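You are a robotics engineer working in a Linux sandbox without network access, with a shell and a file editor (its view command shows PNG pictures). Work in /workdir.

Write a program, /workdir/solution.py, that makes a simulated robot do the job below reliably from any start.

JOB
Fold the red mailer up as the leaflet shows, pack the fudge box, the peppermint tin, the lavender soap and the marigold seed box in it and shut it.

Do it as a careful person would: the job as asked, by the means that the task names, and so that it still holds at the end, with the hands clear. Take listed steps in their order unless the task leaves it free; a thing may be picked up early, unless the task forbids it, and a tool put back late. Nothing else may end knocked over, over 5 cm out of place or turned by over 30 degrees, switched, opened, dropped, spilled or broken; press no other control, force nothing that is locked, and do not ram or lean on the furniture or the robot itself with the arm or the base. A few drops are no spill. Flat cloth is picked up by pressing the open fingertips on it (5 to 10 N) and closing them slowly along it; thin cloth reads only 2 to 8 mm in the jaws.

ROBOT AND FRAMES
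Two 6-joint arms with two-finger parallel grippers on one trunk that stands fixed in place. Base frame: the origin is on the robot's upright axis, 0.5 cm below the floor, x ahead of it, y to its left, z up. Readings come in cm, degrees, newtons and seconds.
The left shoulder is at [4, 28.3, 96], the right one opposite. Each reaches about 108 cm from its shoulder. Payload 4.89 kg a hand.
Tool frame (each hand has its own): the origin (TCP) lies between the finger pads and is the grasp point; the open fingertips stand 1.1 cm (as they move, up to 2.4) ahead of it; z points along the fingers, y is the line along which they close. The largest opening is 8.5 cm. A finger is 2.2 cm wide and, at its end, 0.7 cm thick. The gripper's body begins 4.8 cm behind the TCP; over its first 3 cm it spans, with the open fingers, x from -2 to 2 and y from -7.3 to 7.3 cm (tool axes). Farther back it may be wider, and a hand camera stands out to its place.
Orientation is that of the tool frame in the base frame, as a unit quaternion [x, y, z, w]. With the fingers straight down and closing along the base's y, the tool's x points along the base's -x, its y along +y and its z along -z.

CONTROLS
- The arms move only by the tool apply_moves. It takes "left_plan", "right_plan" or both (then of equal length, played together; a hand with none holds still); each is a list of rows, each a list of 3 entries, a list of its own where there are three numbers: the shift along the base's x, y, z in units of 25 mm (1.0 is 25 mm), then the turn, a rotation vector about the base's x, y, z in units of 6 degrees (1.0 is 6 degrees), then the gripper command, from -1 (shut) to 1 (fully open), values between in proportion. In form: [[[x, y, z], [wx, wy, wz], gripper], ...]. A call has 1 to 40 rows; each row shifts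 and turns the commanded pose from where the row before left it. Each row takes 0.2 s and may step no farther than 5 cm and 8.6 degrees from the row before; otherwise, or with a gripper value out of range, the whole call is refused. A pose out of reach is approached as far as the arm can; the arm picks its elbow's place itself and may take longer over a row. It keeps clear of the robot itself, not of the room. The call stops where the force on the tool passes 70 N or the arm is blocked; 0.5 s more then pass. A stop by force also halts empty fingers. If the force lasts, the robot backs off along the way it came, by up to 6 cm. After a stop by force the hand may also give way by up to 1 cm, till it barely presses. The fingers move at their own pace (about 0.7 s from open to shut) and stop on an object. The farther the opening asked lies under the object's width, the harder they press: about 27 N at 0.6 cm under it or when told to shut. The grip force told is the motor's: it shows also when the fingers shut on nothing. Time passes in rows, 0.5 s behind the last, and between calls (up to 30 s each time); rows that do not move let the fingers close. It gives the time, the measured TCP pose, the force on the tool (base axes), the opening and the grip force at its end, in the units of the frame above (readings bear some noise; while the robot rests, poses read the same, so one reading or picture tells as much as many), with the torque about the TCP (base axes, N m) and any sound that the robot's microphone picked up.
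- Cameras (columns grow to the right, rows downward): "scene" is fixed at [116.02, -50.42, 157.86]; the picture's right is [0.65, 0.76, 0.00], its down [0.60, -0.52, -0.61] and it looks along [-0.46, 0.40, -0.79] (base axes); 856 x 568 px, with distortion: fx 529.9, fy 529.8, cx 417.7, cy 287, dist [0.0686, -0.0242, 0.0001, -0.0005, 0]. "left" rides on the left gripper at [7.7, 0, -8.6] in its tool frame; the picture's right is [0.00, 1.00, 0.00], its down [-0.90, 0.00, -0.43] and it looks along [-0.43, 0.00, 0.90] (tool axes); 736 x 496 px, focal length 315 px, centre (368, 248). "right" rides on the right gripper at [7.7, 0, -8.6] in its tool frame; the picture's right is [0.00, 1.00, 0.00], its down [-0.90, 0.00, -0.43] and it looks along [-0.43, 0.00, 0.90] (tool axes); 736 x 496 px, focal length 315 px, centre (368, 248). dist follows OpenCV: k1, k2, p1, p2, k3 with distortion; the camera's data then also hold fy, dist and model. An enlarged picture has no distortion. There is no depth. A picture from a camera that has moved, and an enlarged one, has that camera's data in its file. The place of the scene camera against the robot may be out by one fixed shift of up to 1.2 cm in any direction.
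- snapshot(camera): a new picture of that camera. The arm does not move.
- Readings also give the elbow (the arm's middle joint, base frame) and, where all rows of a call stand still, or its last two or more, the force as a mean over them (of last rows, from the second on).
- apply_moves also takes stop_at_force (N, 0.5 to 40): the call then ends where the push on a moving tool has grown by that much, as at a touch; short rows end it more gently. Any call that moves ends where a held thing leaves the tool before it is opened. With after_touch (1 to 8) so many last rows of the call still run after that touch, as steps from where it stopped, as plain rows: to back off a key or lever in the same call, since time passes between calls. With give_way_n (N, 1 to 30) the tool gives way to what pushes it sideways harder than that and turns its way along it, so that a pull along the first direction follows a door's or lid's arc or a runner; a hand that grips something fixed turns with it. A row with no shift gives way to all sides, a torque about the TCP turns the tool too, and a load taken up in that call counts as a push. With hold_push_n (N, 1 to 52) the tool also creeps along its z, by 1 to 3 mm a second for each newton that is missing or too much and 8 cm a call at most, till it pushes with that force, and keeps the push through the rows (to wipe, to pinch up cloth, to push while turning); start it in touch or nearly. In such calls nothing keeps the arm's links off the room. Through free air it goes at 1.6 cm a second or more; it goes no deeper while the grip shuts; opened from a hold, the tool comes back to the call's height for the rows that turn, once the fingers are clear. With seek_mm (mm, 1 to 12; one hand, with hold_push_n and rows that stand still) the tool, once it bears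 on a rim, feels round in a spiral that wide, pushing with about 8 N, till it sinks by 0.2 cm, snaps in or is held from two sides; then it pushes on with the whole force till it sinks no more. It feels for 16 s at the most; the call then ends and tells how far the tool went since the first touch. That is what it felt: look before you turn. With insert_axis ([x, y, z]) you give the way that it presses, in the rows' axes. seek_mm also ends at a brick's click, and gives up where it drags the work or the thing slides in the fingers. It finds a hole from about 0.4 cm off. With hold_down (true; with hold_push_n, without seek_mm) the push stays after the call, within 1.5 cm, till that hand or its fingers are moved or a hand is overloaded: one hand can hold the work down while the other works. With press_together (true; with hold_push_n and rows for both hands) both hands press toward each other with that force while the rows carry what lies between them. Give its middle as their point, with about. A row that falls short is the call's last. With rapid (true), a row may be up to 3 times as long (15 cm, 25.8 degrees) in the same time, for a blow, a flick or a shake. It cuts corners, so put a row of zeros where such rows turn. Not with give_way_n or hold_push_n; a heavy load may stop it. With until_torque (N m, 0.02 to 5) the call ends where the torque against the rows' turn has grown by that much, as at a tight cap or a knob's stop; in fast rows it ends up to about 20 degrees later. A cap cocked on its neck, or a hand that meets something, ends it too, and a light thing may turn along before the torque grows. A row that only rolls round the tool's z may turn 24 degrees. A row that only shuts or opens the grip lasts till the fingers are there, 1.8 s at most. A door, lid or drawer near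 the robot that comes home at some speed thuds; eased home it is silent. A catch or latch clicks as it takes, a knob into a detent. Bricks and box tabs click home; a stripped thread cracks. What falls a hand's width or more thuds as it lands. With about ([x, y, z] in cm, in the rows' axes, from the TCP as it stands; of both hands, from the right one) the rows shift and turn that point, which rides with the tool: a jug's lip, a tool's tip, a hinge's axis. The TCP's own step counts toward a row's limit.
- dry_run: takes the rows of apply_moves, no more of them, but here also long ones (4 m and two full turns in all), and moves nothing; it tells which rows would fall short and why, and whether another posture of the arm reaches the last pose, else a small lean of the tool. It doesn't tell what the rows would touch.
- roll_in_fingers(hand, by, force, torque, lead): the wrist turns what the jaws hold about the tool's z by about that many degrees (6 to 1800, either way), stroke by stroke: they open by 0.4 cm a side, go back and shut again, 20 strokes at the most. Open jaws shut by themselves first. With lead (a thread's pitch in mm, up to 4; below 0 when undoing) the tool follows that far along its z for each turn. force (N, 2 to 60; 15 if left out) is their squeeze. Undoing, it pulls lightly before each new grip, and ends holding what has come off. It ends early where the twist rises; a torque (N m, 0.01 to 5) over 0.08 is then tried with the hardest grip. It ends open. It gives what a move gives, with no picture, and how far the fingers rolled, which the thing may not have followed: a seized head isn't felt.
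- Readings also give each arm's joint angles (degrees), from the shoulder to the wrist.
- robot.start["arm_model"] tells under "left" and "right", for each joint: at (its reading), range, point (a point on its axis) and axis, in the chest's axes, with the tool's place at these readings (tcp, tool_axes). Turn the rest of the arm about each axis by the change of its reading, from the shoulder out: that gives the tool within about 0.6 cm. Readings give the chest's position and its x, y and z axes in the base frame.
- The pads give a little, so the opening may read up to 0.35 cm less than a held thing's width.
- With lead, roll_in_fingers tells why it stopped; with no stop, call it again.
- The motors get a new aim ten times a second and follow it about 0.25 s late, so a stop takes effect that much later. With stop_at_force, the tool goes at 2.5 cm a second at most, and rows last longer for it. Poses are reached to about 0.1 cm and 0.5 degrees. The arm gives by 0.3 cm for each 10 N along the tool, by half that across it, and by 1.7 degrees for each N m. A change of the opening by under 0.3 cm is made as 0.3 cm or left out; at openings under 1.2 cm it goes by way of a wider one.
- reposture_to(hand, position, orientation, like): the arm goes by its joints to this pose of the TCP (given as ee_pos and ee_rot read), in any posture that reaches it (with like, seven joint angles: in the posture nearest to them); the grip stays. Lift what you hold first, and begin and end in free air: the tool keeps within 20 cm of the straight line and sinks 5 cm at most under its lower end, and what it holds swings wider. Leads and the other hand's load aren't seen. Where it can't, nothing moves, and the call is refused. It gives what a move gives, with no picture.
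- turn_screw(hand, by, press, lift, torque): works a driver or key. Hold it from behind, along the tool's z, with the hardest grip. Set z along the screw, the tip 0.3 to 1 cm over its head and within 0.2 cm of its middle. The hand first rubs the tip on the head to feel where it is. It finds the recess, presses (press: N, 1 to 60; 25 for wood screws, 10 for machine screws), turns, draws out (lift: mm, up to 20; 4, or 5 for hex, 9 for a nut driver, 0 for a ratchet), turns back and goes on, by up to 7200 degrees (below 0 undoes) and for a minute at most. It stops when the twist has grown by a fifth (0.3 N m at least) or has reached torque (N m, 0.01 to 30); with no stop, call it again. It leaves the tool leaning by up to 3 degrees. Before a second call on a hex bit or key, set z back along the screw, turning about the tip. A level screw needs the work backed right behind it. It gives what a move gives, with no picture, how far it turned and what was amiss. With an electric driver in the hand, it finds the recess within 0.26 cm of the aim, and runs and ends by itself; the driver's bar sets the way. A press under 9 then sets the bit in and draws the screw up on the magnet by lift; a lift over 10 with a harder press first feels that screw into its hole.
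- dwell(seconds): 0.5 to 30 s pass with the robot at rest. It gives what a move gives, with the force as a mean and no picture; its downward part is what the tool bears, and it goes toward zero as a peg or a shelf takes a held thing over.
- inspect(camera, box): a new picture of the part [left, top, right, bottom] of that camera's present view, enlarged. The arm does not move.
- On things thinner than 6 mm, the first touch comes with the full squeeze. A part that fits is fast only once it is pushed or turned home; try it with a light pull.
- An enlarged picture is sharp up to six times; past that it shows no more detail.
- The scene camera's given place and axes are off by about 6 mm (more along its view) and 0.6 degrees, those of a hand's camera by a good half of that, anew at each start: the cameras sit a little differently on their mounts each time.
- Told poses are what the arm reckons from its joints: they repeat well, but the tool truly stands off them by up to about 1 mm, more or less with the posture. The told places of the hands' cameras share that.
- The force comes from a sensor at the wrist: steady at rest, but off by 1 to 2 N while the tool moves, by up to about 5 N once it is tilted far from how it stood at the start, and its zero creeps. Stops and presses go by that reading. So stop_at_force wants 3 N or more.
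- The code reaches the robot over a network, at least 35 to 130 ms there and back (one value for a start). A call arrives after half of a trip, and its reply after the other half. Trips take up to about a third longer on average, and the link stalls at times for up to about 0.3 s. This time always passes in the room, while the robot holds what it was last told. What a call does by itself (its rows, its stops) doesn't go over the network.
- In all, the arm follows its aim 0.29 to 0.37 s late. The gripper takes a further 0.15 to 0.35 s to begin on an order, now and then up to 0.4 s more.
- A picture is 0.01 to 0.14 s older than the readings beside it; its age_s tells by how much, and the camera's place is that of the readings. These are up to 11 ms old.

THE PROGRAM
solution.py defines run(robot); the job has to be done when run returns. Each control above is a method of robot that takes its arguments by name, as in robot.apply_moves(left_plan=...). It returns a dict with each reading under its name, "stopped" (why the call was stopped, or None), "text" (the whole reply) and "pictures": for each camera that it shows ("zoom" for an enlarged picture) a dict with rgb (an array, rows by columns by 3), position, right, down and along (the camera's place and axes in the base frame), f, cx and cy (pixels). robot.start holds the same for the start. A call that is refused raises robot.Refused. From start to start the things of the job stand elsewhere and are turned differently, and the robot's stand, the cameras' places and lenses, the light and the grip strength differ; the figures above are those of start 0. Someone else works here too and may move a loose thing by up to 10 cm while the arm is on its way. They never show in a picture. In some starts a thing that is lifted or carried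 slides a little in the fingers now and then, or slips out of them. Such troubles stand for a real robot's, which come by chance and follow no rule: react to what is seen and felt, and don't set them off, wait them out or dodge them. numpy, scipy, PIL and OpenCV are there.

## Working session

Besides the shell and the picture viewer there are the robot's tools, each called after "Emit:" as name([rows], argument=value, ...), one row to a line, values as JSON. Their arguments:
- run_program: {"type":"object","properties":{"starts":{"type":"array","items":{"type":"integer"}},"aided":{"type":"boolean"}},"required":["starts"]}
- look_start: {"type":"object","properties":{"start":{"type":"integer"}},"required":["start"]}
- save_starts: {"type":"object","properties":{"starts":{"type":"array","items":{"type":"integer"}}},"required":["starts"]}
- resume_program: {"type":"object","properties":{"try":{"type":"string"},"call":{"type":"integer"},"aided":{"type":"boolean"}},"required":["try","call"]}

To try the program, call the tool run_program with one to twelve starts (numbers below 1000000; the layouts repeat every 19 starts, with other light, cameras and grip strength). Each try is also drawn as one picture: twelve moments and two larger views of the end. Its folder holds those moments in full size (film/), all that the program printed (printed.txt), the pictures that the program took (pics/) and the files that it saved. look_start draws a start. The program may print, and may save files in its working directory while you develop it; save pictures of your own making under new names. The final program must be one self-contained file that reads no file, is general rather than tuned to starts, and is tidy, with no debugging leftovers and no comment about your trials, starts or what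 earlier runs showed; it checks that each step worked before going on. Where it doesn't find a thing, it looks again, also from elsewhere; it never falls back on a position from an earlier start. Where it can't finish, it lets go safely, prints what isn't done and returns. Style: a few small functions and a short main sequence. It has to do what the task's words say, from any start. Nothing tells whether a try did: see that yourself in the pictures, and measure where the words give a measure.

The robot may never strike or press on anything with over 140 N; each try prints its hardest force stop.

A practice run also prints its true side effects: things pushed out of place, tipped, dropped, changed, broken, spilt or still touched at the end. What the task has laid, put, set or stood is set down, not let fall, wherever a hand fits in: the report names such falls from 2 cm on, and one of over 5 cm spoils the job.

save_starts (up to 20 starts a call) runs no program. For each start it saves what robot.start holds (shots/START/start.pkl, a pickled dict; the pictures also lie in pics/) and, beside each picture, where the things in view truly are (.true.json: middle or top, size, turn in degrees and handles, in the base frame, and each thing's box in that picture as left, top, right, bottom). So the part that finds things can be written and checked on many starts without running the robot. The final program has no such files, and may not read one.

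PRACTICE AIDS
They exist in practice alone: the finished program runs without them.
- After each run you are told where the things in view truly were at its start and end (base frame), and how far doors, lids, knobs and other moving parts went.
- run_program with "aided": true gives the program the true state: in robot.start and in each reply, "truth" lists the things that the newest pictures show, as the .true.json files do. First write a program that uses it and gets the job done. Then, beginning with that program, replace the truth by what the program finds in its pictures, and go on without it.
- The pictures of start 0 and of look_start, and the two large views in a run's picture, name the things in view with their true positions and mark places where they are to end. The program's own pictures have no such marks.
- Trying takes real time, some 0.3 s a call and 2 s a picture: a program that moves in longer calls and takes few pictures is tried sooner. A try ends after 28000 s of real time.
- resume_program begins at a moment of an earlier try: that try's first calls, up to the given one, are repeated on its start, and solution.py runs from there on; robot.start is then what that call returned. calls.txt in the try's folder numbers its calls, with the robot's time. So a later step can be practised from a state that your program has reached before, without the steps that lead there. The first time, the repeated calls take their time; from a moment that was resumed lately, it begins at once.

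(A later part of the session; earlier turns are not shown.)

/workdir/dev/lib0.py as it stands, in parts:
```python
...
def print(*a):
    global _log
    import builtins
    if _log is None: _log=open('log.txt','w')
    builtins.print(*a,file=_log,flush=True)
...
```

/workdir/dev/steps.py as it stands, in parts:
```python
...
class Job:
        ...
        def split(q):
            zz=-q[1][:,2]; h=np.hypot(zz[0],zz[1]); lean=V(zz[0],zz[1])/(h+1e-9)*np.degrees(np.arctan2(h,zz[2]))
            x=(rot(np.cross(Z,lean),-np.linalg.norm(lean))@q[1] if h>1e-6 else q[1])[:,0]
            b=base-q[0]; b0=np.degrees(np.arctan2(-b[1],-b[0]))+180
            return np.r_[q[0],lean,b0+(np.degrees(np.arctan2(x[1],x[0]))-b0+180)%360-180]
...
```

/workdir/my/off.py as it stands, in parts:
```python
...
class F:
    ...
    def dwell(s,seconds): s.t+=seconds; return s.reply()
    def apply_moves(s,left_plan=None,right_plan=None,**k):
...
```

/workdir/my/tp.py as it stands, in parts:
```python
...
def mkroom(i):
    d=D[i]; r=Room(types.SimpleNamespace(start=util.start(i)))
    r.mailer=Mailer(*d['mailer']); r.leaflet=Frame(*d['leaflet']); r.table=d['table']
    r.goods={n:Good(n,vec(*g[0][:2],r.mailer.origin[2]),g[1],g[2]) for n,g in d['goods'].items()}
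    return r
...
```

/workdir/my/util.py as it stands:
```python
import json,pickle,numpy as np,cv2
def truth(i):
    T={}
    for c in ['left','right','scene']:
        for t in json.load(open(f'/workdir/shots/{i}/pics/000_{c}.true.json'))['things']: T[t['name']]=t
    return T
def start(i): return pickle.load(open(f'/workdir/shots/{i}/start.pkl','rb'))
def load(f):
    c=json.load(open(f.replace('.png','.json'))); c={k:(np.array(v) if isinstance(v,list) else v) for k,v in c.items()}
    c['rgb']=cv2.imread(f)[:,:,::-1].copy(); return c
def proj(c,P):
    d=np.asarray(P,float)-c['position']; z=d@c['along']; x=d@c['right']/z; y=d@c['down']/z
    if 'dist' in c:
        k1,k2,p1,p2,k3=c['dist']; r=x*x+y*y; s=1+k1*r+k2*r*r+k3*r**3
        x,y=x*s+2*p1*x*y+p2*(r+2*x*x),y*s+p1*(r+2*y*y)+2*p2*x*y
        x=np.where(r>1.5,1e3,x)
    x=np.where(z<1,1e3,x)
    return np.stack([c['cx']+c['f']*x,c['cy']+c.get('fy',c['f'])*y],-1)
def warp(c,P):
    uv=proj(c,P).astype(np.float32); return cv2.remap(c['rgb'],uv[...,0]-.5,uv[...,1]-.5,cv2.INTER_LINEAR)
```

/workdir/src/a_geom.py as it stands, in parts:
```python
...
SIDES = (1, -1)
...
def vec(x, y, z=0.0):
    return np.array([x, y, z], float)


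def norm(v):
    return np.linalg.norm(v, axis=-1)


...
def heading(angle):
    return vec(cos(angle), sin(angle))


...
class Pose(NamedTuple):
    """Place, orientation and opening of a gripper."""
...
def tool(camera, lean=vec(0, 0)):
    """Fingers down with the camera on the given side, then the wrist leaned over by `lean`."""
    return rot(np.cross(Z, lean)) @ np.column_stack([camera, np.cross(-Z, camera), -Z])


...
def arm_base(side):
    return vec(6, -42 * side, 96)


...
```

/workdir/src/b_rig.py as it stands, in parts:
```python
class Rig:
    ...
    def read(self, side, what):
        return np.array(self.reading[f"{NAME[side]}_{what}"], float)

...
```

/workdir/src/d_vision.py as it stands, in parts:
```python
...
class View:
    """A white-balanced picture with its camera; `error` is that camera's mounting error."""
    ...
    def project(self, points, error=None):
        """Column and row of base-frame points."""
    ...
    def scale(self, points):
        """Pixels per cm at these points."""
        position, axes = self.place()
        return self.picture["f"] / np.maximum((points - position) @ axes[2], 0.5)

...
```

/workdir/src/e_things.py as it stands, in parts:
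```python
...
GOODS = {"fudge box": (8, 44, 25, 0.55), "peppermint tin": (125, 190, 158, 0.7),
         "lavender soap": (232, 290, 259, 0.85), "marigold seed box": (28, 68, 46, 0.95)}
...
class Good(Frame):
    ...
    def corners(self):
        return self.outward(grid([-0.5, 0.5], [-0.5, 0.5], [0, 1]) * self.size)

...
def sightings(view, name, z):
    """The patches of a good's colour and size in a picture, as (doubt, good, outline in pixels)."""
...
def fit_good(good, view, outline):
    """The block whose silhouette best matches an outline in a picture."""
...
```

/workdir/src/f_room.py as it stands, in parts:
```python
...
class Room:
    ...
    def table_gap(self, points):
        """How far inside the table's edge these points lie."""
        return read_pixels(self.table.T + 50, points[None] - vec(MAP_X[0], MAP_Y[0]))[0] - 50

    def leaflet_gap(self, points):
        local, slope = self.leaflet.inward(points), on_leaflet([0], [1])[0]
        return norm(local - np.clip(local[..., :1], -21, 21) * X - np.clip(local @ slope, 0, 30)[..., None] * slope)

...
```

```bash
cd /workdir && cat my/tp.py | head -30; cat > my/sv.py <<'E'
"""all sightings in survey views -> /tmp/sv.pkl"""
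import glob,os,sys,pickle
sys.path.insert(0,'/workdir/my'); import util
exec(''.join(open(f).read() for f in sorted(glob.glob('/workdir/src/[a-z]_*.py'))))
def surveys():
    seen={}
    for d in sorted(glob.glob('/workdir/runs/0[3-9][0-9]_start*')):
        st=int(d.split('start')[1])
        if os.path.exists(d+'/log.txt') and open(d+'/log.txt').read().startswith('#0') and os.path.exists(d+'/state_1.pkl'):
            seen[st]=sorted(glob.glob(d+'/pics/*.png'),key=lambda f:int(os.path.basename(f).split('_')[0]))[:6]
    for d in glob.glob('/workdir/shots/*'):
        seen.setdefault(int(d.split('/')[-1]),sorted(glob.glob(d+'/pics/000_*[te].png')))
    for st in sorted(seen):
        T=util.truth(st if os.path.exists(f'/workdir/shots/{st}') else st%19)
        for n,t in util.truth(st%19).items(): T.setdefault(n,t)
        yield st,T,seen[st]
def mkview(f): return View(f.split('_')[-1][:-4],util.load(f),np.zeros(6),{1:Pose(vec(0,-80,150),tool(X),8)})
if __name__=='__main__':
    out=[]
    for st,T,F in surveys():
        z=T['red mailer']['centre'][2]-.15
        for f in F:
            v=mkview(f)
            for n in GOODS:
                for doubt,g,ol in sightings(v,n,z):
                    if doubt<2.6 and min(norm(g.origin - arm_base(side)) for side in SIDES) < 113:
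                        b=fit_good(g,v,ol)
                        D=np.array([heading(a)[:2] for a in range(0,360,6)]).T
                        gaps=((v.project(b.corners())@D).max(0)-(ol@D).max(0)-.7)/v.scale(b.origin)
                        out.append(dict(st=st,f=f,n=n,doubt=doubt,o=b.origin,size=b.size,rms=gaps.std(),scale=v.scale(b.origin),ol=ol,d=norm((b.origin-T[n]['centre'])[:2]) if n in T else -1))
    pickle.dump(out,open('/tmp/sv.pkl','wb'))
E
time python3 my/sv.py; python3 - <<'E'
import pickle,numpy as np
np.set_printoptions(precision=2,suppress=True)
S=pickle.load(open('/tmp/sv.pkl','rb'))
for n in sorted({s['n'] for s in S}):
    T=[s for s in S if s['n']==n and 0<=s['d']<4]
    print(n,len(T),'doubt',np.percentile([s['doubt'] for s in T],[10,50,90]),'rms',np.percentile([s['rms'] for s in T],[10,50,90]),'L',np.percentile([s['size'][0] for s in T],[2,10,50,90]),'W',np.percentile([s['size'][1] for s in T],[2,10,50,90]))
for s in S:
    if not 0<=s['d']<4 and s['doubt']<2: print(s['st'],s['f'][-13:],s['n'][:5],round(s['doubt'],2),s['o'][:2].round(),s['size'],round(s['rms'],3),round(s['scale'],1),round(s['d']))
E
```

```text
import sys,time,types,pickle,os,glob; sys.path.insert(0,'/workdir/my')
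import util
for f in sorted(glob.glob('/workdir/src/[a-z]_*.py')): exec(open(f).read())
np.set_printoptions(precision=1,suppress=True,linewidth=200)
D=pickle.load(open('/workdir/my/rooms.pkl','rb'))
def mkroom(i):
    d=D[i]; r=Room(types.SimpleNamespace(start=util.start(i)))
    r.mailer=Mailer(*d['mailer']); r.leaflet=Frame(*d['leaflet']); r.table=d['table']
    r.goods={n:Good(n,vec(*g[0][:2],r.mailer.origin[2]),g[1],g[2]) for n,g in d['goods'].items()}
    return r
if __name__=='__main__':
  for i in range(19):
    r=mkroom(i); t=time.time(); f=work_place(r); out=[]
    for s in SIDES:
        P=stacked([f.world(p) for p in farthest_poses(s)]); c,rad,sp=arm_balls(s,P); g=(r.leaflet_gap(c)-rad).min(-1)
        out.append(f'{NAME[s]} spare {sp.min():.1f}@{sp.argmin()} leaf {g.min():.1f}@{g.argmin()}')
    print(i,f.origin[:2],f.yaw,*out,r.table_gap(f.outward(np.array([vec(24, 0), vec(-24, 0), vec(4, -14), vec(0, 18)]))),f'{time.time()-t:.1f}s')
fudge box 108 doubt [0.54 0.92 1.55] rms [0.06 0.09 0.22] L [4.22 5.6  6.64 7.24] W [2.68 3.48 3.84 4.27]
lavender soap 132 doubt [0.55 0.93 1.58] rms [0.06 0.09 0.18] L [2.51 5.55 6.29 6.89] W [2.4  3.21 4.04 4.38]
marigold seed box 120 doubt [0.43 0.76 1.27] rms [0.06 0.09 0.15] L [2.38 4.67 5.83 6.26] W [2.52 3.03 3.88 4.24]
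peppermint tin 126 doubt [0.42 0.98 1.4 ] rms [0.07 0.1  0.16] L [1.46 4.88 5.87 6.49] W [2.49 3.29 3.68 4.01]
0 000_scene.png marig 1.88 [-64.  10.] [3.1  4.14 1.45] 0.12 3.1 163
0 006_scene.png marig 1.89 [-63.  10.] [2.58 4.33 1.61] 0.115 3.1 162
0 /007_left.png fudge 1.73 [ 42. -27.] [6.94 3.78 2.22] 0.133 3.7 22
0 /007_left.png fudge 1.45 [103. -34.] [3.05 3.94 1.52] 0.186 3.2 79
0 /007_left.png marig 1.59 [103. -33.] [2.35 3.55 1.26] 0.125 3.2 20
0 008_right.png marig 1.15 [19. -3.] [4.72 1.54 3.15] 0.163 5.1 79
0 008_right.png marig 1.68 [20.  4.] [1.75 3.37 3.96] 0.226 4.8 79
1 000_scene.png fudge 1.71 [54. 60.] [2.33 3.56 2.35] 0.251 4.9 58
1 /000_left.png fudge 1.59 [102.  37.] [2.3  2.43 3.01] 0.2 5.7 75
1 006_scene.png fudge 1.81 [80. 40.] [2.77 4.22 2.44] 0.209 5.9 58
1 006_scene.png marig 1.73 [  3. 117.] [1.72 3.36 1.06] 0.072 3.6 157
1 006_scene.png marig 1.95 [  3. 109.] [9.55 1.8  1.22] 0.11 3.6 151
1 006_scene.png marig 1.92 [-20. -39.] [5.18 2.15 1.74] 0.137 4.0 128
2 000_scene.png marig 1.97 [44. 11.] [6.55 3.94 1.79] 0.076 6.2 78
2 006_scene.png marig 1.94 [44. 11.] [6.53 3.98 1.8 ] 0.074 6.2 78
3 000_scene.png fudge 1.77 [-58.  88.] [3.18 3.69 1.94] 0.197 3.0 133
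3 000_scene.png marig 1.74 [-35. -35.] [7.3  2.46 1.49] 0.268 4.0 141
3 000_scene.png marig 1.89 [31. -7.] [6.29 4.02 1.89] 0.093 4.9 71
3 /000_left.png fudge 1.45 [101.  64.] [4.99 3.94 1.8 ] 0.488 6.7 98
3 006_scene.png marig 1.7 [-30. -51.] [5.88 3.15 1.9 ] 0.198 4.2 142
3 006_scene.png marig 1.75 [31. -7.] [6.28 4.09 1.9 ] 0.088 4.9 71
3 /007_left.png marig 1.9 [34. -8.] [5.61 4.44 1.31] 0.197 4.4 69
3 008_right.png marig 1.76 [33. -7.] [5.94 3.74 1.92] 0.075 5.1 69
4 000_scene.png fudge 1.79 [59. 61.] [1.97 3.35 2.08] 0.141 4.6 68
4 006_scene.png fudge 1.71 [-73. -29.] [2.55 3.31 1.76] 0.151 3.7 111
4 006_scene.png marig 1.94 [-2. 77.] [1.82 7.27 1.31] 0.131 3.6 130
4 008_right.png fudge 1.95 [96. -9.] [4.07 3.66 2.58] 0.297 4.5 61
5 000_scene.png fudge 1.97 [ 35. -21.] [4.86 3.57 2.53] 0.261 4.8 36
5 000_scene.png fudge 1.32 [67. 68.] [7.18 1.81 1.3 ] 0.152 5.2 60
5 000_scene.png fudge 1.56 [69. 63.] [1.77 3.47 1.48] 0.15 5.3 56
5 000_scene.png fudge 1.25 [76. 67.] [2.22 2.38 2.2 ] 0.133 5.5 63
5 006_scene.png fudge 1.76 [-11. -60.] [2.94 2.13 1.24] 0.077 3.9 92
5 006_scene.png fudge 1.87 [ 16. -34.] [3.83 2.76 0.98] 0.128 4.4 55
5 006_scene.png fudge 1.78 [ 35. -21.] [5.31 2.76 2.61] 0.263 4.8 36
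5 006_scene.png fudge 1.27 [76. 67.] [2.15 2.27 2.27] 0.117 5.5 63
5 006_scene.png fudge 1.33 [76. 61.] [2.06 2.16 2.53] 0.109 5.6 58
6 000_scene.png fudge 1.53 [55. 56.] [1.84 3.62 2.63] 0.168 5.6 55
6 000_scene.png marig 1.89 [-33. -29.] [3.65 4.12 1.23] 0.175 4.1 134
6 000_scene.png marig 1.65 [ 2. 48.] [1.97 4.03 1.42] 0.134 4.3 98
6 /000_left.png fudge 1.72 [59. 33.] [7.4  4.97 1.95] 0.542 8.2 34
6 006_scene.png fudge 1.55 [55. 56.] [1.93 3.72 2.51] 0.171 5.6 55
6 006_scene.png marig 1.61 [ 2. 48.] [3.3  2.65 1.86] 0.13 4.3 99
7 000_scene.png marig 1.79 [ 21. -28.] [9.38 2.6  1.49] 0.427 4.8 83
7 006_scene.png marig 1.65 [-16. -41.] [2.46 2.29 1.98] 0.143 4.3 122
7 006_scene.png marig 1.51 [ 21. -27.] [8.48 2.97 1.23] 0.404 4.8 83
8 000_scene.png marig 1.62 [-30.  63.] [5.74 3.89 1.74] 0.231 3.2 146
8 /000_left.png marig 1.21 [101.  36.] [6.03 3.15 2.19] 0.436 6.2 58
8 006_scene.png marig 1.57 [-25. -35.] [1.97 3.85 1.12] 0.1 3.9 116
8 008_right.png marig 1.38 [ 43. -28.] [4.55 2.87 1.82] 0.197 6.4 49
9 /000_left.png fudge 0.99 [48. 36.] [5.75 3.1  1.89] 0.56 7.7 45
9 000_right.png peppe 0.67 [ 67. -94.] [4.19 4.18 1.82] 0.201 6.4 89
9 /007_left.png fudge 1.52 [ 71. -80.] [3.69 4.34 1.56] 0.153 2.6 84
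9 /007_left.png marig 1.85 [112.  41.] [4.59 2.35 0.89] 0.203 5.9 129
10 000_scene.png fudge 1.34 [-19.  71.] [6.94 2.06 1.24] 0.153 4.0 93
10 /005_left.png fudge 1.33 [53. 37.] [7.45 2.62 1.9 ] 0.298 6.9 40
10 /005_left.png fudge 1.82 [79. 42.] [ 7.77 -0.91  2.54] 0.228 6.7 58
10 /005_left.png fudge 1.9 [71. 38.] [8.49 0.66 1.88] 0.286 6.6 50
10 006_right.png marig 1.79 [101. -16.] [2.04 2.61 2.5 ] 0.197 4.7 29
11 000_scene.png fudge 0.4 [-19.  -3.] [2.68 4.3  2.15] 0.147 4.1 49
11 000_scene.png fudge 1.99 [75. 41.] [5.73 4.08 3.11] 0.238 5.5 67
11 /000_left.png fudge 1.92 [91. 67.] [6.98 4.75 0.7 ] 0.184 6.4 97
11 006_scene.png fudge 1.89 [57. 53.] [1.67 3.94 2.06] 0.159 5.0 67
11 006_scene.png marig 1.67 [-11. -44.] [2.76 3.92 2.93] 0.235 4.6 117
11 008_right.png fudge 1.85 [ 62. -53.] [5.44 2.65 1.97] 0.404 8.4 54
11 008_right.png fudge 1.54 [15. 59.] [1.6  4.18 1.36] 0.078 3.2 68
12 000_scene.png marig 1.78 [33. 86.] [2.1  2.47 1.94] 0.194 3.7 118
12 000_scene.png marig 1.43 [ 22. -26.] [6.82 1.27 1.23] 0.078 5.5 83
12 /000_left.png fudge 1.39 [89. 60.] [2.19 3.57 2.21] 0.304 6.1 78
12 006_scene.png marig 1.77 [33. 86.] [2.08 2.52 1.95] 0.194 3.7 118
13 008_right.png marig 1.9 [ 90. -59.] [6.63 2.95 0.97] 0.214 8.0 59
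14 000_scene.png fudge 1.85 [-49.  31.] [3.88 3.61 0.75] 0.126 3.2 108
14 000_scene.png fudge 1.44 [91.  2.] [4.83 1.33 2.18] 0.144 4.5 49
14 000_scene.png marig 1.8 [45. 78.] [2.89 2.22 1.59] 0.18 3.1 158
14 000_scene.png marig 1.25 [-51. -13.] [2.81 1.82 1.78] 0.153 3.7 143
14 /000_left.png fudge 1.24 [104. -23.] [1.83 4.1  1.87] 0.145 5.3 58
14 000_right.png peppe 0.79 [101. -88.] [2.4  3.45 2.32] 0.138 4.9 81
14 000_right.png marig 1.16 [ 33. -47.] [7.1  2.98 1.79] 0.641 9.0 53
14 /007_left.png fudge 1.21 [ 19. -21.] [4.93 2.14 1.92] 0.295 4.2 27
15 006_scene.png fudge 1.13 [93. 78.] [7.1  0.96 1.3 ] 0.139 5.2 106
16 006_scene.png fudge 1.7 [-26. -37.] [5.14 3.5  1.84] 0.234 3.5 65
17 000_scene.png fudge 1.9 [63. 48.] [2.46 3.78 2.01] 0.161 4.0 67
17 000_scene.png marig 1.04 [-16.  98.] [5.25 2.33 1.1 ] 0.129 2.8 162
17 000_scene.png marig 1.52 [ 62. 126.] [1.87 4.56 1.5 ] 0.187 3.3 143
18 000_scene.png fudge 1.95 [  33. -125.] [2.76 3.11 1.99] 0.302 4.6 110
18 000_scene.png fudge 1.86 [102. -13.] [1.63 3.74 3.66] 0.225 4.8 67
18 000_scene.png marig 1.62 [  33. -125.] [2.85 3.36 1.94] 0.316 4.6 106
18 /000_left.png fudge 1.84 [116. -24.] [1.86 4.58 0.87] 0.107 5.1 82
18 /000_left.png marig 1.89 [70. 24.] [1.58 3.82 4.75] 0.145 7.6 64
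18 000_right.png fudge 1.29 [78.  5.] [4.8  1.44 2.33] 0.068 5.9 47
18 008_right.png marig 1.99 [21. 27.] [1.06 4.29 1.81] 0.164 3.9 94
19 000_scene.png fudge 1.39 [ 65. 119.] [-1.27  4.62  1.71] 0.136 3.5 134
19 006_scene.png fudge 1.19 [ 33. 103.] [6.26 2.65 1.84] 0.253 3.3 113
19 006_scene.png fudge 1.69 [ 65. 119.] [5.95 0.67 1.94] 0.144 3.5 134
19 006_scene.png marig 1.74 [ -7. -29.] [6.42 0.94 1.57] 0.156 3.9 105
19 /007_left.png marig 1.85 [ 23. -54.] [1.52 3.17 2.87] 0.189 3.2 85
19 008_right.png marig 1.58 [19. -3.] [1.5  4.6  3.52] 0.187 5.2 79
19 008_right.png marig 1.9 [20.  5.] [1.99 3.58 3.82] 0.247 4.8 80
20 000_scene.png fudge 1.59 [109.  36.] [4.77 3.05 2.55] 0.342 4.0 82
20 000_scene.png fudge 1.83 [66. 39.] [4.83 3.25 6.36] 0.23 5.0 47
20 000_scene.png marig 1.44 [109.  36.] [4.74 3.35 2.89] 0.346 4.0 40
20 /000_left.png fudge 1.68 [94. 82.] [5.12 2.14 0.68] 0.343 6.1 97
20 /000_left.png marig 1.88 [94. 82.] [5.12 2.14 0.68] 0.343 6.1 86
20 006_scene.png fudge 1.65 [109.  36.] [4.82 3.04 2.87] 0.339 4.0 81
20 006_scene.png fudge 1.8 [97. 36.] [4.11 3.47 4.69] 0.169 4.2 71
20 006_scene.png fudge 1.87 [68. 41.] [7.15 4.81 1.92] 0.311 4.9 49
20 006_scene.png marig 1.49 [109.  36.] [4.82 3.04 2.87] 0.339 4.0 40
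20 006_scene.png marig 1.37 [23. 42.] [1.57 4.02 2.95] 0.278 6.6 92
20 /007_left.png fudge 0.95 [26. 20.] [4.84 1.8  3.65] 0.368 6.0 15
21 000_right.png peppe 0.94 [110. -56.] [4.65 3.42 1.55] 0.163 5.2 82
21 000_scene.png fudge 1.78 [103.  43.] [1.36 3.9  2.43] 0.14 4.5 68
21 000_scene.png marig 1.94 [ 63. 112.] [2.38 3.81 1.6 ] 0.187 3.3 157
21 000_scene.png marig 1.49 [ 58. 109.] [5.8  1.84 1.18] 0.11 3.3 155
22 000_scene.png fudge 1.43 [-20. -34.] [1.51 4.55 1.1 ] 0.113 4.6 60
22 000_scene.png marig 1.22 [ 26. -14.] [5.58 2.18 2.24] 0.216 5.5 78
22 006_scene.png marig 1.88 [  6. 110.] [4.08 1.73 1.31] 0.12 3.7 144
28 /000_left.png marig 1.63 [54. 38.] [5.47 2.55 1.85] 0.529 8.4 121
28 000_right.png peppe 0.48 [ 67. -93.] [4.21 3.8  1.81] 0.18 6.5 88
28 /007_left.png fudge 1.56 [109. -31.] [5.47 2.09 1.9 ] 0.175 3.2 46
28 /007_left.png marig 1.37 [76. 56.] [4.83 1.89 1.28] 0.284 8.4 138
28 /007_left.png marig 1.81 [57.  9.] [6.05 1.64 1.35] 0.206 5.0 92
28 008_right.png marig 1.8 [ 20. -30.] [2.46 3.78 3.35] 0.278 7.0 73
28 008_right.png marig 1.97 [80.  4.] [5.82 3.97 1.99] 0.139 4.2 86
30 000_scene.png fudge 1.83 [34. 59.] [-1.71  2.98  1.5 ] 0.111 4.3 67
30 /000_left.png marig 1.27 [117. -22.] [-1.26  4.67 -1.21] 0.219 5.5 41
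30 008_right.png fudge 1.3 [ 43. -27.] [2.17 4.32 1.93] 0.192 6.3 23
32 /000_left.png marig 1.28 [100. -22.] [1.78 3.02 2.54] 0.319 5.9 22
32 000_scene.png fudge 1.79 [-38. -38.] [2.13 3.42 1.35] 0.123 4.7 72
33 000_scene.png fudge 2.0 [31. 44.] [2.34 2.48 2.06] 0.165 3.1 64
33 000_scene.png fudge 1.26 [-20.  -9.] [5.98 2.   0.56] 0.119 3.6 67
33 000_scene.png fudge 1.82 [ 97. -18.] [5.21 3.28 2.81] 0.257 4.3 51
33 000_scene.png marig 1.59 [49. 15.] [3.05 3.55 1.25] 0.177 3.5 96
34 000_scene.png fudge 1.85 [ 23. -17.] [2.18 2.57 3.59] 0.176 4.6 18
34 000_scene.png fudge 1.93 [27. 41.] [4.58 2.86 2.36] 0.36 4.6 57
34 000_scene.png fudge 1.41 [60. 75.] [5.33 1.1  0.96] 0.089 5.6 91
34 /000_left.png fudge 2.0 [58. 39.] [7.01 5.5  1.98] 0.479 7.6 56
34 000_right.png fudge 1.69 [105. -81.] [3.28 3.82 1.82] 0.3 5.5 92
34 000_right.png marig 1.99 [112. -59.] [3.62 3.93 1.95] 0.319 5.3 73
34 006_scene.png fudge 1.95 [ 23. -17.] [1.95 2.39 3.75] 0.154 4.6 18
34 006_scene.png fudge 1.43 [28. 63.] [1.88 3.19 1.48] 0.117 4.5 79
34 006_scene.png fudge 1.93 [27. 41.] [4.56 2.89 2.37] 0.359 4.6 57
34 006_scene.png fudge 1.38 [60. 75.] [5.41 0.97 1.08] 0.078 5.6 91
34 006_scene.png marig 1.67 [ 42. -21.] [2.56 2.84 3.08] 0.308 5.2 63
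36 /000_left.png fudge 1.06 [67. 70.] [-0.54  5.37  1.82] 0.327 7.7 89
36 000_right.png marig 1.65 [115.  30.] [2.   2.82 1.79] 0.123 5.0 42
36 000_scene.png fudge 1.76 [-16.  89.] [5.47 2.98 0.81] 0.17 2.9 113
36 000_scene.png fudge 1.82 [-55. -47.] [5.75 3.31 1.1 ] 0.214 3.2 95
36 000_scene.png fudge 1.3 [75. 68.] [6.67 2.18 1.97] 0.149 4.1 89
36 000_scene.png fudge 1.96 [81. 38.] [5.51 3.76 4.5 ] 0.21 4.6 68
36 000_scene.png marig 1.95 [-16.  89.] [5.47 2.98 0.81] 0.17 2.9 157
37 000_right.png marig 1.16 [77. 14.] [5.76 1.64 1.51] 0.334 5.9 52
37 000_scene.png fudge 0.58 [-19.  20.] [2.95 4.23 1.88] 0.227 3.2 64
37 000_scene.png fudge 1.28 [-52. -11.] [3.75 2.06 1.33] 0.124 3.3 87
38 /000_left.png marig 1.46 [90. 76.] [1.91 3.64 1.57] 0.237 6.2 90
38 000_scene.png fudge 1.86 [-57.   5.] [7.52 3.57 1.72] 0.37 3.7 86
38 000_scene.png fudge 1.65 [-7. 59.] [2.62 3.89 1.11] 0.129 3.7 77
38 000_scene.png fudge 1.93 [15. 72.] [1.92 3.12 3.35] 0.199 3.8 83
38 000_scene.png fudge 1.12 [ 87. 116.] [7.11 1.75 0.95] 0.1 4.1 140
38 000_scene.png fudge 1.5 [61. 48.] [1.79 4.32 1.93] 0.156 4.5 67
47 000_right.png peppe 0.69 [ 67. -94.] [4.12 4.03 1.72] 0.185 7.5 89
51 000_scene.png marig 0.93 [-26.  31.] [5.78 3.96 0.39] 0.195 4.1 127
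51 000_scene.png marig 1.54 [21. 22.] [2.86 3.37 2.44] 0.275 5.0 80
51 000_scene.png marig 1.9 [ 17. -32.] [4.88 3.8  0.53] 0.314 5.6 86
55 000_right.png fudge 1.63 [ 98. -76.] [1.55 4.3  1.61] 0.258 5.7 91
55 000_right.png fudge 1.81 [103.  36.] [5.34 0.77 1.38] 0.284 5.5 84
55 006_scene.png fudge 1.74 [80. 74.] [6.   2.51 1.44] 0.117 4.7 98
real	1m59.660s
user	1m59.114s
sys	0m0.348s
```

```bash
cd /workdir && python3 my/gset.py; cat > /tmp/s1.py <<'E'
__name__='x'
exec(open('/workdir/my/tp.py').read())
np.set_printoptions(precision=2)
S=pickle.load(open('/tmp/sv.pkl','rb'))
def D2(s): return norm([s['doubt'],*((s['size']-[6.3,3.9,1.9])/[.9,.7,.8]),s['rms']/.2])
rooms={i:mkroom(i) for i in range(19)}
w=[]
for st in sorted({s['st'] for s in S}):
    r=rooms[st%19]
    for n in GOODS:
        C=[s for s in S if s['st']==st and s['n']==n and r.table_gap(s['o'])>-8 and r.leaflet_gap(s['o'])>1]
        t=min([D2(s) for s in C if 0<=s['d']<4],default=9); f=min([D2(s) for s in C if not 0<=s['d']<4],default=9); w.append(t)
        if t>1.9 or f<3: print(st,n[:5],round(t,2),round(f,2),len({s['f'] for s in S if s['st']==st}),end=' | ')
print(); print(np.percentile(w,[50,80,90,95]))
G=pickle.load(open('/workdir/my/gset.pkl','rb')); R={}
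for g in G:
    v=View(g['cam'],util.load(g['f']),g['err'],{1:Pose(vec(0,-80,150),tool(X),8)})
    d,good,ol=min(sightings(v,g['name'],g['z']),key=lambda s:s[0]); b=fit_good(good,v,ol)
    Dn=np.array([heading(a)[:2] for a in range(0,360,6)]).T
    gaps=((v.project(b.corners())@Dn).max(0)-(ol@Dn).max(0)-.7)/v.scale(b.origin)
    R.setdefault(g['name'],[]).append((D2(dict(doubt=d,size=b.size,rms=gaps.std())),b.size[1]-g['size'][1],gaps.std()))
for n,r in R.items(): print(n,*[np.sort(np.array(r)[:,k]) for k in (0,1)],sep='\n')
E
python3 /tmp/s1.py; cd runs/056_start28/pics; python3 - <<'E'
import glob,os
from PIL import Image
P=[f for f in sorted(glob.glob('*.png'),key=lambda f:int(f.split('_')[0])) if not f.startswith('000')]
W=Image.new('RGB',(1500,500))
for k,i in enumerate((7,106,113)):
    print(P[i-1]); W.paste(Image.open(P[i-1]).crop((243,123,493,373)).resize((500,500),Image.LANCZOS),(500*k,0))
W.save('/tmp/m.png')
E
```

```text
245
0 fudge 1.29 2.04 6 | 0 marig 1.01 2.39 6 | 1 peppe 1.94 9 6 | 1 marig 1.13 2.42 6 | 2 marig 1.0 2.0 6 | 3 marig 1.54 1.83 6 | 4 fudge 1.35 2.16 6 | 5 fudge 1.67 3.0 6 | 8 marig 0.73 2.75 6 | 9 fudge 1.38 2.24 6 | 9 peppe 0.91 2.67 6 | 10 fudge 1.29 2.67 6 | 11 fudge 1.17 2.59 6 | 12 marig 0.9 2.35 6 | 15 fudge 1.12 2.57 5 | 18 marig 0.95 2.67 6 | 19 marig 0.74 2.48 6 | 20 fudge 0.68 2.92 6 | 20 peppe 2.06 9 6 | 21 peppe 1.45 2.36 3 | 28 peppe 1.21 2.54 6 | 28 marig 1.1 2.17 6 | 30 fudge 1.4 2.57 6 | 32 fudge 9 2.7 3 | 33 fudge 0.93 2.92 3 | 34 fudge 0.96 2.37 6 | 38 fudge 9 4.22 3 | 47 fudge 1.22 2.16 3 | 47 peppe 0.81 2.7 3 | 51 fudge 2.41 5.06 2 | 51 marig 0.88 2.97 2 | 
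[1.01 1.34 1.52 1.66]
peppermint tin
[0.75 0.76 0.77 0.78 0.79 0.79 0.79 0.79 0.85 0.86 0.87 0.87 0.9  0.9  0.91 0.91 0.93 0.94 0.96 0.96 0.96 0.99 1.01 1.01 1.02 1.05 1.09 1.13 1.13 1.13 1.2  1.2  1.24 1.24 1.27 1.28 1.3  1.32 1.34
 1.39 1.39 1.42 1.42 1.42 1.45 1.46 1.54 1.54 1.54 1.57 1.58 1.59 1.59 1.6  1.68 1.68 1.72 1.73 1.81 1.83 1.84 1.85 1.88 1.88 1.91 1.91 1.92 1.93 1.95 1.99 2.04 2.19 2.41 2.58 2.91 2.94 3.16 3.54]
[-0.52 -0.48 -0.42 -0.41 -0.41 -0.41 -0.41 -0.4  -0.4  -0.38 -0.35 -0.32 -0.28 -0.25 -0.24 -0.23 -0.2  -0.19 -0.19 -0.18 -0.18 -0.18 -0.18 -0.17 -0.17 -0.17 -0.17 -0.16 -0.16 -0.16 -0.16 -0.16 -0.15
 -0.15 -0.15 -0.15 -0.15 -0.14 -0.14 -0.14 -0.14 -0.14 -0.14 -0.14 -0.14 -0.13 -0.13 -0.13 -0.12 -0.12 -0.12 -0.12 -0.12 -0.12 -0.12 -0.11 -0.11 -0.11 -0.11 -0.11 -0.1  -0.1  -0.1  -0.09 -0.09 -0.08
 -0.08 -0.08 -0.07 -0.07 -0.06 -0.06 -0.06 -0.06 -0.05 -0.03 -0.02  0.16]
fudge box
[0.39 0.56 0.58 0.59 0.64 0.69 0.81 0.84 0.85 0.86 0.86 0.88 0.96 0.96 0.99 1.07 1.1  1.11 1.12 1.12 1.13 1.14 1.14 1.16 1.19 1.2  1.25 1.26 1.27 1.27 1.28 1.28 1.29 1.29 1.29 1.32 1.32 1.33 1.34
 1.34 1.36 1.36 1.37 1.38 1.38 1.4  1.42 1.45 1.45 1.46 1.51 1.53 1.54 1.55 1.56 1.59 1.63 1.8  1.91 2.16]
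[-0.75 -0.68 -0.35 -0.31 -0.29 -0.22 -0.22 -0.21 -0.21 -0.2  -0.19 -0.19 -0.18 -0.17 -0.17 -0.16 -0.16 -0.15 -0.15 -0.14 -0.14 -0.14 -0.14 -0.14 -0.14 -0.13 -0.13 -0.12 -0.12 -0.11 -0.11 -0.11 -0.1
 -0.1  -0.09 -0.09 -0.08 -0.08 -0.08 -0.07 -0.07 -0.07 -0.07 -0.06 -0.05 -0.04 -0.04 -0.03 -0.03 -0.02 -0.01 -0.01 -0.   -0.    0.    0.02  0.02  0.04  0.04  0.06]
lavender soap
[0.53 0.55 0.6  0.61 0.64 0.68 0.69 0.69 0.72 0.75 0.75 0.75 0.75 0.76 0.77 0.86 0.91 0.92 0.95 0.96 0.97 0.97 0.98 0.98 0.98 0.99 1.   1.   1.01 1.05 1.06 1.07 1.08 1.09 1.1  1.1  1.16 1.17 1.17
 1.18 1.21 1.25 1.28 1.34 1.44 1.45 1.47 1.5  1.53 1.54 1.58 1.67]
[-0.52 -0.44 -0.44 -0.41 -0.39 -0.35 -0.3  -0.29 -0.29 -0.28 -0.28 -0.28 -0.27 -0.27 -0.26 -0.25 -0.25 -0.25 -0.24 -0.18 -0.16 -0.16 -0.15 -0.15 -0.15 -0.14 -0.13 -0.12 -0.12 -0.12 -0.11 -0.11 -0.11
 -0.11 -0.11 -0.1  -0.1  -0.09 -0.09 -0.09 -0.09 -0.07 -0.07 -0.07 -0.07 -0.06 -0.06 -0.05 -0.05 -0.04 -0.04 -0.02]
marigold seed box
[0.82 0.83 0.86 0.87 0.88 0.89 0.95 0.97 0.98 0.99 0.99 0.99 1.01 1.01 1.02 1.04 1.05 1.07 1.09 1.1  1.11 1.11 1.12 1.12 1.14 1.15 1.15 1.16 1.17 1.17 1.18 1.2  1.22 1.23 1.23 1.23 1.23 1.24 1.25
 1.25 1.27 1.3  1.33 1.35 1.36 1.41 1.42 1.42 1.44 1.55 1.56 1.63 1.64 1.65 1.78]
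[-0.43 -0.37 -0.36 -0.33 -0.32 -0.27 -0.23 -0.23 -0.19 -0.18 -0.17 -0.17 -0.14 -0.14 -0.14 -0.13 -0.13 -0.12 -0.12 -0.11 -0.1  -0.1  -0.08 -0.08 -0.07 -0.07 -0.07 -0.06 -0.06 -0.06 -0.06 -0.04 -0.03
 -0.02 -0.02 -0.01 -0.    0.01  0.01  0.01  0.02  0.02  0.02  0.02  0.02  0.03  0.03  0.04  0.05  0.05  0.05  0.06  0.06  0.07  0.08]
025_right.png
543_right.png
585_right.png
```

View /tmp/m.png

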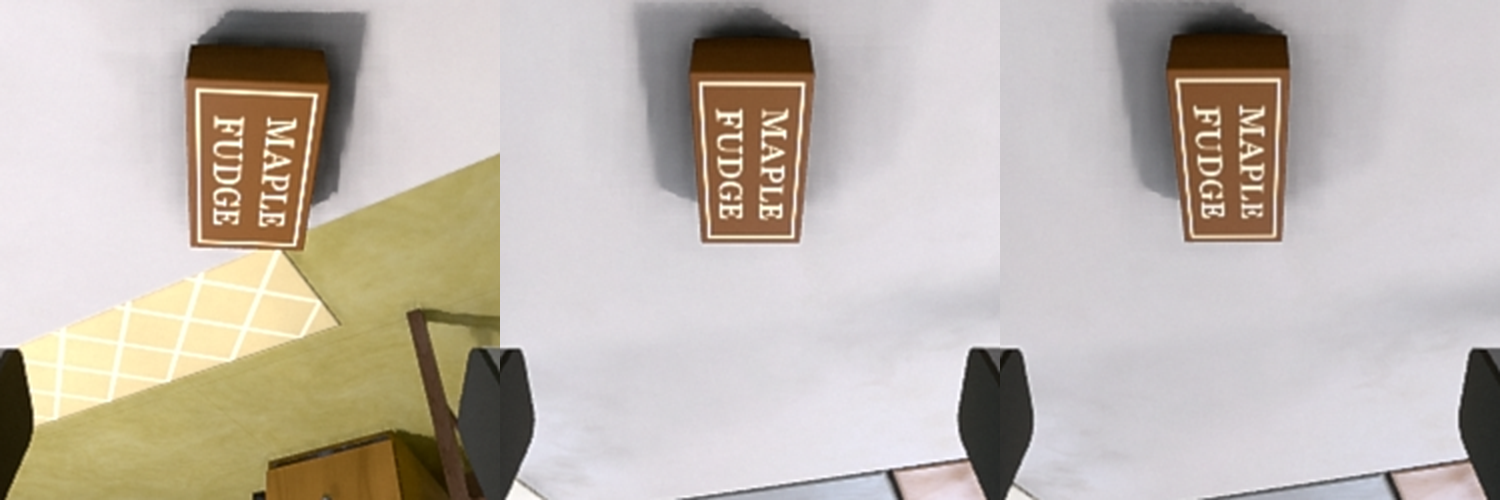

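```bash
cd /workdir && sed -n '34,40p' runs/056_start28/calls.txt | cut -c1-260; python3 - <<'E'
import sys; sys.path.insert(0,'my'); import util
for st in (28,9,47): 
    T=util.truth(st); print(st,T['fudge box'])
E
grep -l crack runs/*/log.txt; for f in runs/05[46]_*/trace.txt; do echo -n "$(echo $f | cut -c6-17) "; grep -E 'pick_up/squeeze(/wait/wait)? ' $f | grep -oE 'w[0-9.]+ g[0-9]+' | uniq | tr '\n' ',' ; echo; done | cut -c1-230
```

```text
34 66.4 s dwell
35 68.0 s apply_moves
36 70.1 s apply_moves
37 71.1 s apply_moves
38 72.7 s dwell
39 73.8 s dwell
40 74.8 s dwell
28 {'name': 'fudge box', 'centre': [79.7, 3.7, 75.6], 'size': [7.1, 4.2, 2.1], 'yaw': 54.0, 'tilt': 0, 'foot_top_z': [74.5, 76.6], 'box': [347, 158, 371, 184]}
9 {'name': 'fudge box', 'centre': [79.7, 3.7, 75.6], 'size': [7.1, 4.2, 2.1], 'yaw': 54.0, 'tilt': 0, 'foot_top_z': [74.5, 76.6], 'box': [340, 179, 366, 203]}
47 {'name': 'fudge box', 'centre': [79.7, 3.7, 75.6], 'size': [7.1, 4.2, 2.1], 'yaw': 54.0, 'tilt': 0, 'foot_top_z': [74.5, 76.6], 'box': [365, 158, 391, 182]}
runs/033_start3/log.txt
runs/034_start3/log.txt
runs/036_start9/log.txt
runs/037_start10/log.txt
runs/037_start2/log.txt
runs/037_start9/log.txt
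runs/038_start9/log.txt
runs/039_start55/log.txt
runs/040_start55/log.txt
runs/040_start9/log.txt
runs/054_start12/log.txt
runs/056_start28/log.txt
054_start12/ w3.96 g6,w3.96 g5,w3.75 g41,w3.75 g40,
054_start13/ w3.84 g40,w4.22 g40,w4.39 g13,w3.84 g28,w4.22 g32,w4.22 g31,w5.98 g9,w5.98 g8,w4.01 g9,
054_start14/ w4.19 g4,w4.19 g5,w4.03 g16,
054_start15/ w4.16 g35,w4.16 g28,w3.87 g14,w3.87 g13,w4.16 g28,w6.16 g24,w3.87 g21,w3.87 g22,w5.63 g8,w3.76 g5,w3.76 g6,
054_start16/ w3.76 g16,w3.81 g5,w3.76 g17,w3.93 g5,w3.93 g4,w3.96 g28,w6.83 g25,w6.83 g26,w4.05 g19,w3.76 g6,
054_start18/ w3.82 g5,w3.82 g6,w4.06 g22,w4.37 g6,w4.37 g7,w4.06 g22,w4.56 g22,w4.56 g21,w3.82 g6,
054_start5/t w4.32 g10,w3.91 g36,w3.89 g38,
054_start7/t w3.76 g17,w4.33 g5,w3.72 g16,w6.99 g16,w4.45 g16,w3.99 g3,w3.99 g4,w3.99 g3,
054_start9/t w4.12 g3,w4.12 g4,w4.31 g38,w4.03 g7,w4.28 g25,w4.28 g26,w4.53 g21,w3.75 g7,
056_start12/ w4.37 g2,w3.75 g40,w4.44 g1,w4.12 g4,w4.12 g5,w4.28 g2,w4.28 g1,w4.16 g4,w3.75 g40,w4.49 g47,w5.68 g4,w5.63 g4,w3.89 g2,
056_start14/ w4.25 g3,w4.0 g16,w4.25 g1,w4.19 g6,w4.03 g17,w4.19 g16,w4.19 g4,
056_start19/ w3.81 g54,w4.0 g2,w4.08 g6,w3.81 g54,w7.36 g90,w7.36 g91,w4.35 g53,w4.35 g54,w4.03 g1,w3.92 g4,w3.68 g6,w3.68 g5,
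056_start20/ w4.04 g7,w4.04 g8,w3.76 g43,w3.76 g44,w4.0 g28,w6.04 g1,w6.0 g6,w3.72 g4,
056_start22/ w4.16 g18,w4.16 g17,w4.32 g17,w3.84 g3,w4.32 g18,w4.32 g17,w4.16 g17,w4.16 g18,w4.13 g25,w4.0 g1,w4.0 g4,w4.0 g2,
056_start28/ w3.63 g1,w3.56 g9,w3.63 g1,w3.53 g5,w3.53 g4,w3.56 g1,w3.44 g9,w3.44 g8,w3.04 g2,w3.19 g4,w3.19 g3,w5.61 g49,w4.53 g37,w3.81 g4,w3.81 g3,
056_start30/ w5.81 g4,w5.81 g5,w3.88 g2,w4.45 g1,w4.45 g3,w3.76 g19,w4.26 g20,w4.26 g19,w3.91 g1,w3.91 g3,
056_start34/ w4.16 g19,w4.05 g3,w4.05 g4,w4.16 g19,w4.16 g20,w6.12 g19,w3.92 g19,w3.81 g9,w3.81 g8,w3.81 g5,w3.81 g4,
056_start5/t w4.39 g1,w4.37 g7,w3.89 g39,w3.89 g38,w4.37 g6,w3.89 g36,w4.37 g35,w4.37 g34,w3.8 g1,w3.8 g10,w3.8 g9,w3.8 g3,w3.8 g4,
056_start7/t w3.76 g16,w4.37 g2,w4.37 g3,w3.76 g16,w6.95 g16,w4.45 g16,w3.99 g2,w3.95 g6,w3.99 g2,
```

```bash
cd /workdir && cat > solution.py <<'E'
def run(robot):
    def g(w,n=1):
        r=robot.apply_moves(right_plan=[[[0,0,0],[0,0,0],2*w/8.5-1]]*n); return r
    def show(t,r): print(t,r['right_gripper_width'],r['right_grasp_force'],r['stopped'],[l for l in r['text'].split('\n') if l.startswith('heard')])
    for w in (4.25,4.2,4.15,4.1,4.05,4.0,3.95,3.9,3.85,3.8,3.7):
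        g(4.6); robot.dwell(seconds=1); r=g(w); 
        if 'crack' in r['text']: show(w,r); break
        r=robot.dwell(seconds=1); show(w,r)
        if 'crack' in r['text']: break
E
```

```text
(no output)
```

Emit:
resume_program(try="056_start28", call=35)

```text
start 28: the program ran to its end; ended at 102 s after 23 calls; force stops 0; side effects: gift fudge broken; picture: runs/057_start28/film.png
truly, at the start (base frame, cm): red mailer middle [70.5, -40.2, 74.7], turned -123.0 degrees; fudge box middle [79.7, 3.7, 75.6], turned 54.0 degrees; red mailer inside top [70.8, -40.4, 74.8], turned -123.0 degrees; peppermint tin middle [75.8, -5.4, 75.5], turned -6.0 degrees; lavender soap middle [73.3, -66.4, 75.5], turned -54.0 degrees; marigold seed box middle [71.6, -81.5, 75.4], turned -171.0 degrees; red mailer right front ear middle [56.9, -45.1, 74.7], turned to -0.0 degrees (shut 90.0, open 0.0); red mailer right inner wall middle [59.8, -56.4, 74.7], turned to 0.0 degrees (shut 90.0, open 0.0); red mailer right wall top middle [61.7, -53.6, 74.7], turned to 0.0 degrees (shut 90.0, open 0.0); red mailer right outer wall middle [63.6, -50.7, 74.7], turned to -0.0 degrees (shut 90.0, open 0.0); red mailer front wall middle [63.1, -35.4, 74.7], turned to 0.0 degrees (shut 90.0, open 0.0); red mailer left front ear middle [69.5, -25.9, 74.7], turned to -0.0 degrees (shut 90.0, open 0.0); red mailer right back ear middle [71.4, -54.6, 74.7], turned to 0.0 degrees (shut 90.0, open 0.0)
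truly, at the end (base frame, cm): red mailer middle [70.5, -40.2, 74.7], turned -123.0 degrees; fudge box middle [79.5, 4.0, 75.6], turned 53.0 degrees; red mailer inside top [70.8, -40.4, 74.8], turned -123.0 degrees; peppermint tin middle [75.8, -5.4, 75.5], turned -6.0 degrees; lavender soap middle [73.3, -66.4, 75.5], turned -54.0 degrees; marigold seed box middle [71.6, -81.5, 75.4], turned -171.0 degrees; red mailer left inner wall middle [81.1, -24.0, 74.7], turned to 0.0 degrees (shut 90.0, open 0.0); red mailer left wall top middle [79.2, -26.9, 74.7], turned to 0.0 degrees (shut 90.0, open 0.0); red mailer left front ear middle [69.5, -25.9, 74.7], turned to -0.0 degrees (shut 90.0, open 0.0); red mailer left outer wall middle [77.3, -29.8, 74.7], turned to -0.0 degrees (shut 90.0, open 0.0); red mailer left back ear middle [84.0, -35.4, 74.7], turned to 0.0 degrees (shut 90.0, open 0.0); red mailer front wall middle [63.1, -35.4, 74.7], turned to 0.0 degrees (shut 90.0, open 0.0)
truly, parts that move: red mailer right front ear turns from 90 (shut) to 0 (open) degrees: -0 at the start, -0 to -0 on the way, -0 at the end; red mailer right inner wall turns from 90 (shut) to 0 (open) degrees: 0 at the start, 0 to 0 on the way, 0 at the end; red mailer right wall top turns from 90 (shut) to 0 (open) degrees: 0 at the start, 0 to 0 on the way, 0 at the end; red mailer right outer wall turns from 90 (shut) to 0 (open) degrees: -0 at the start, -0 to -0 on the way, -0 at the end; red mailer front wall turns from 90 (shut) to 0 (open) degrees: 0 at the start, 0 to 0 on the way, 0 at the end; red mailer left front ear turns from 90 (shut) to 0 (open) degrees: -0 at the start, -0 to -0 on the way, -0 at the end; red mailer right back ear turns from 90 (shut) to 0 (open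) degrees: 0 at the start, 0 to 0 on the way, -0 at the end; red mailer back wall turns from 90 (shut) to 0 (open) degrees: -0 at the start, -0 to -0 on the way, -0 at the end
4.25 4.25 0.2 None []
4.2 4.25 0.0 None []
4.15 4.19 2.1 None []
4.1 4.15 3.5 None []
4.05 4.15 4.1 None []
4.0 3.72 31.7 None ['heard: crack']
```

```bash
cd /workdir && cat > my/sq.py <<'E'
import glob,re,sys,os
for d in sorted(glob.glob('runs/'+sys.argv[1]+'_start*')):
    if not os.path.exists(d+'/trace.txt') or not open(d+'/log.txt').read().startswith('#0'): continue
    C=[l.split() for l in open(d+'/calls.txt')]; snap=[int(c[0]) for c in C if c[-1]=='snapshot']
    L=open(d+'/log.txt').read(); ev=[(snap[int(p)-1],n) for p,n in re.findall(r'sight p(\d+) (\w)',L) if int(p)<=len(snap)]
    cr=[int(x) for x in re.findall(r'(\d+) \S+ heard: crack',L)]
    sl=[int(x) for x in re.findall(r'STOP (\d+) \S*(?:pack|move_aside)\S* stopped.*left',L)]
    T=[l for l in open(d+'/trace.txt')]; out=[]
    sh=max([int(x) for l in T[:14] for x in re.findall(r'g(\d+)',l)],default=0)
    for a,b in zip(T,T[1:]):
        if 'squeeze' in a.split()[1] and 'squeeze' not in b.split()[1]:
            n=int(a.split()[0]); nm=[e[1] for e in ev if e[0]<n][-1]; g=re.findall(r'w([\d.]+) g(\d+)',a)
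            out.append(f"{nm}{g[0][1] if g else '-'}"+('C' if any(n-30<c<n+8 for c in cr) else '')+('S' if any(n<c<n+10 for c in sl) else ''))
    if out: print(d[5:].replace('start',''),f'shut{sh}',*out)
E
python3 my/sq.py '0[3-5]?'
```

```text
036_10 shut50 p35 l53
036_14 shut23 f13 p16
036_2 shut78 l77
036_9 shut34 f10C p42C
038_1 shut29 f4
038_10 shut50 p35 l46 f8 p35 f10 p35 l29 m5 m4
038_55 shut76 p42
038_9 shut34 f9C p34C
039_1 shut28 f10 f10 p21 l21 m22 m13
039_2 shut70 l47 f24
039_3 shut70 l39 p31 f18 p29 l31 m15 m16
039_4 shut58 p40 p26 f7 p28 l26 l26 m7
039_5 shut68 f16 p30
039_55 shut69 p35 f- f4 p39 l25 l25 m5C m4C
039_6 shut33 f11 p19 f11 p20 l20 l19 m7
039_9 shut34 f5 p26
043_0 shut22 p18 p18
043_11 shut68 m18 m19 f32 p75 l48 l45 m25
043_2 shut70 l62 f10 p46 l46 m10 m9
043_5 shut68 f10 p35 p39
043_55 shut76 p41 f4 p43 l30 l33 m4 m4
043_7 shut23 p16
043_8 shut20 p24 p18 f9 p20 l18 l18 m6
043_9 shut34 f4 p38 f6
054_12 shut72 f5C p40
054_13 shut57 p40 l40 f13 p28 l31 m8 m9
054_14 shut23 f5 p16
054_15 shut28 p35 p28 f- f13 p28 l24 l22 m8 m6
054_16 shut22 p16 m5 p17 f4 p28 l26 l19 m6
054_18 shut27 m6 p22 f7 p22 l21 m- m6
054_5 shut69 f10 p36 p38
054_7 shut22 p17 f5 p16S p16 l16S l16 m3 m3
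054_9 shut34 f4 p38 f7 p26 l21 m7
056_12 shut72 f2 p40 f5 f4 p40 l47 m4 m2
056_14 shut23 f3 p16 f6 p17 l16 m4
056_19 shut82 p54 m3 f6 p54 l91 l54 m4S m5
056_20 shut63 f7 f8 p44 l28 m6 m4
056_22 shut22 l17 p17 f3 p17 l18 m4 m2
056_28 shut39 f9C f4S f8 p- p3S p49 l37 m3
056_30 shut16 m5 m3 f3 p19 l19 l19 m3
056_34 shut26 p19 f4 p20 l19 l19 m8 m4
056_5 shut68 f7 p38 f6 p36 l35 l34 m9 m4
056_7 shut23 p16 f3 p16 l16 l16S l16 m2 m6S m2
```

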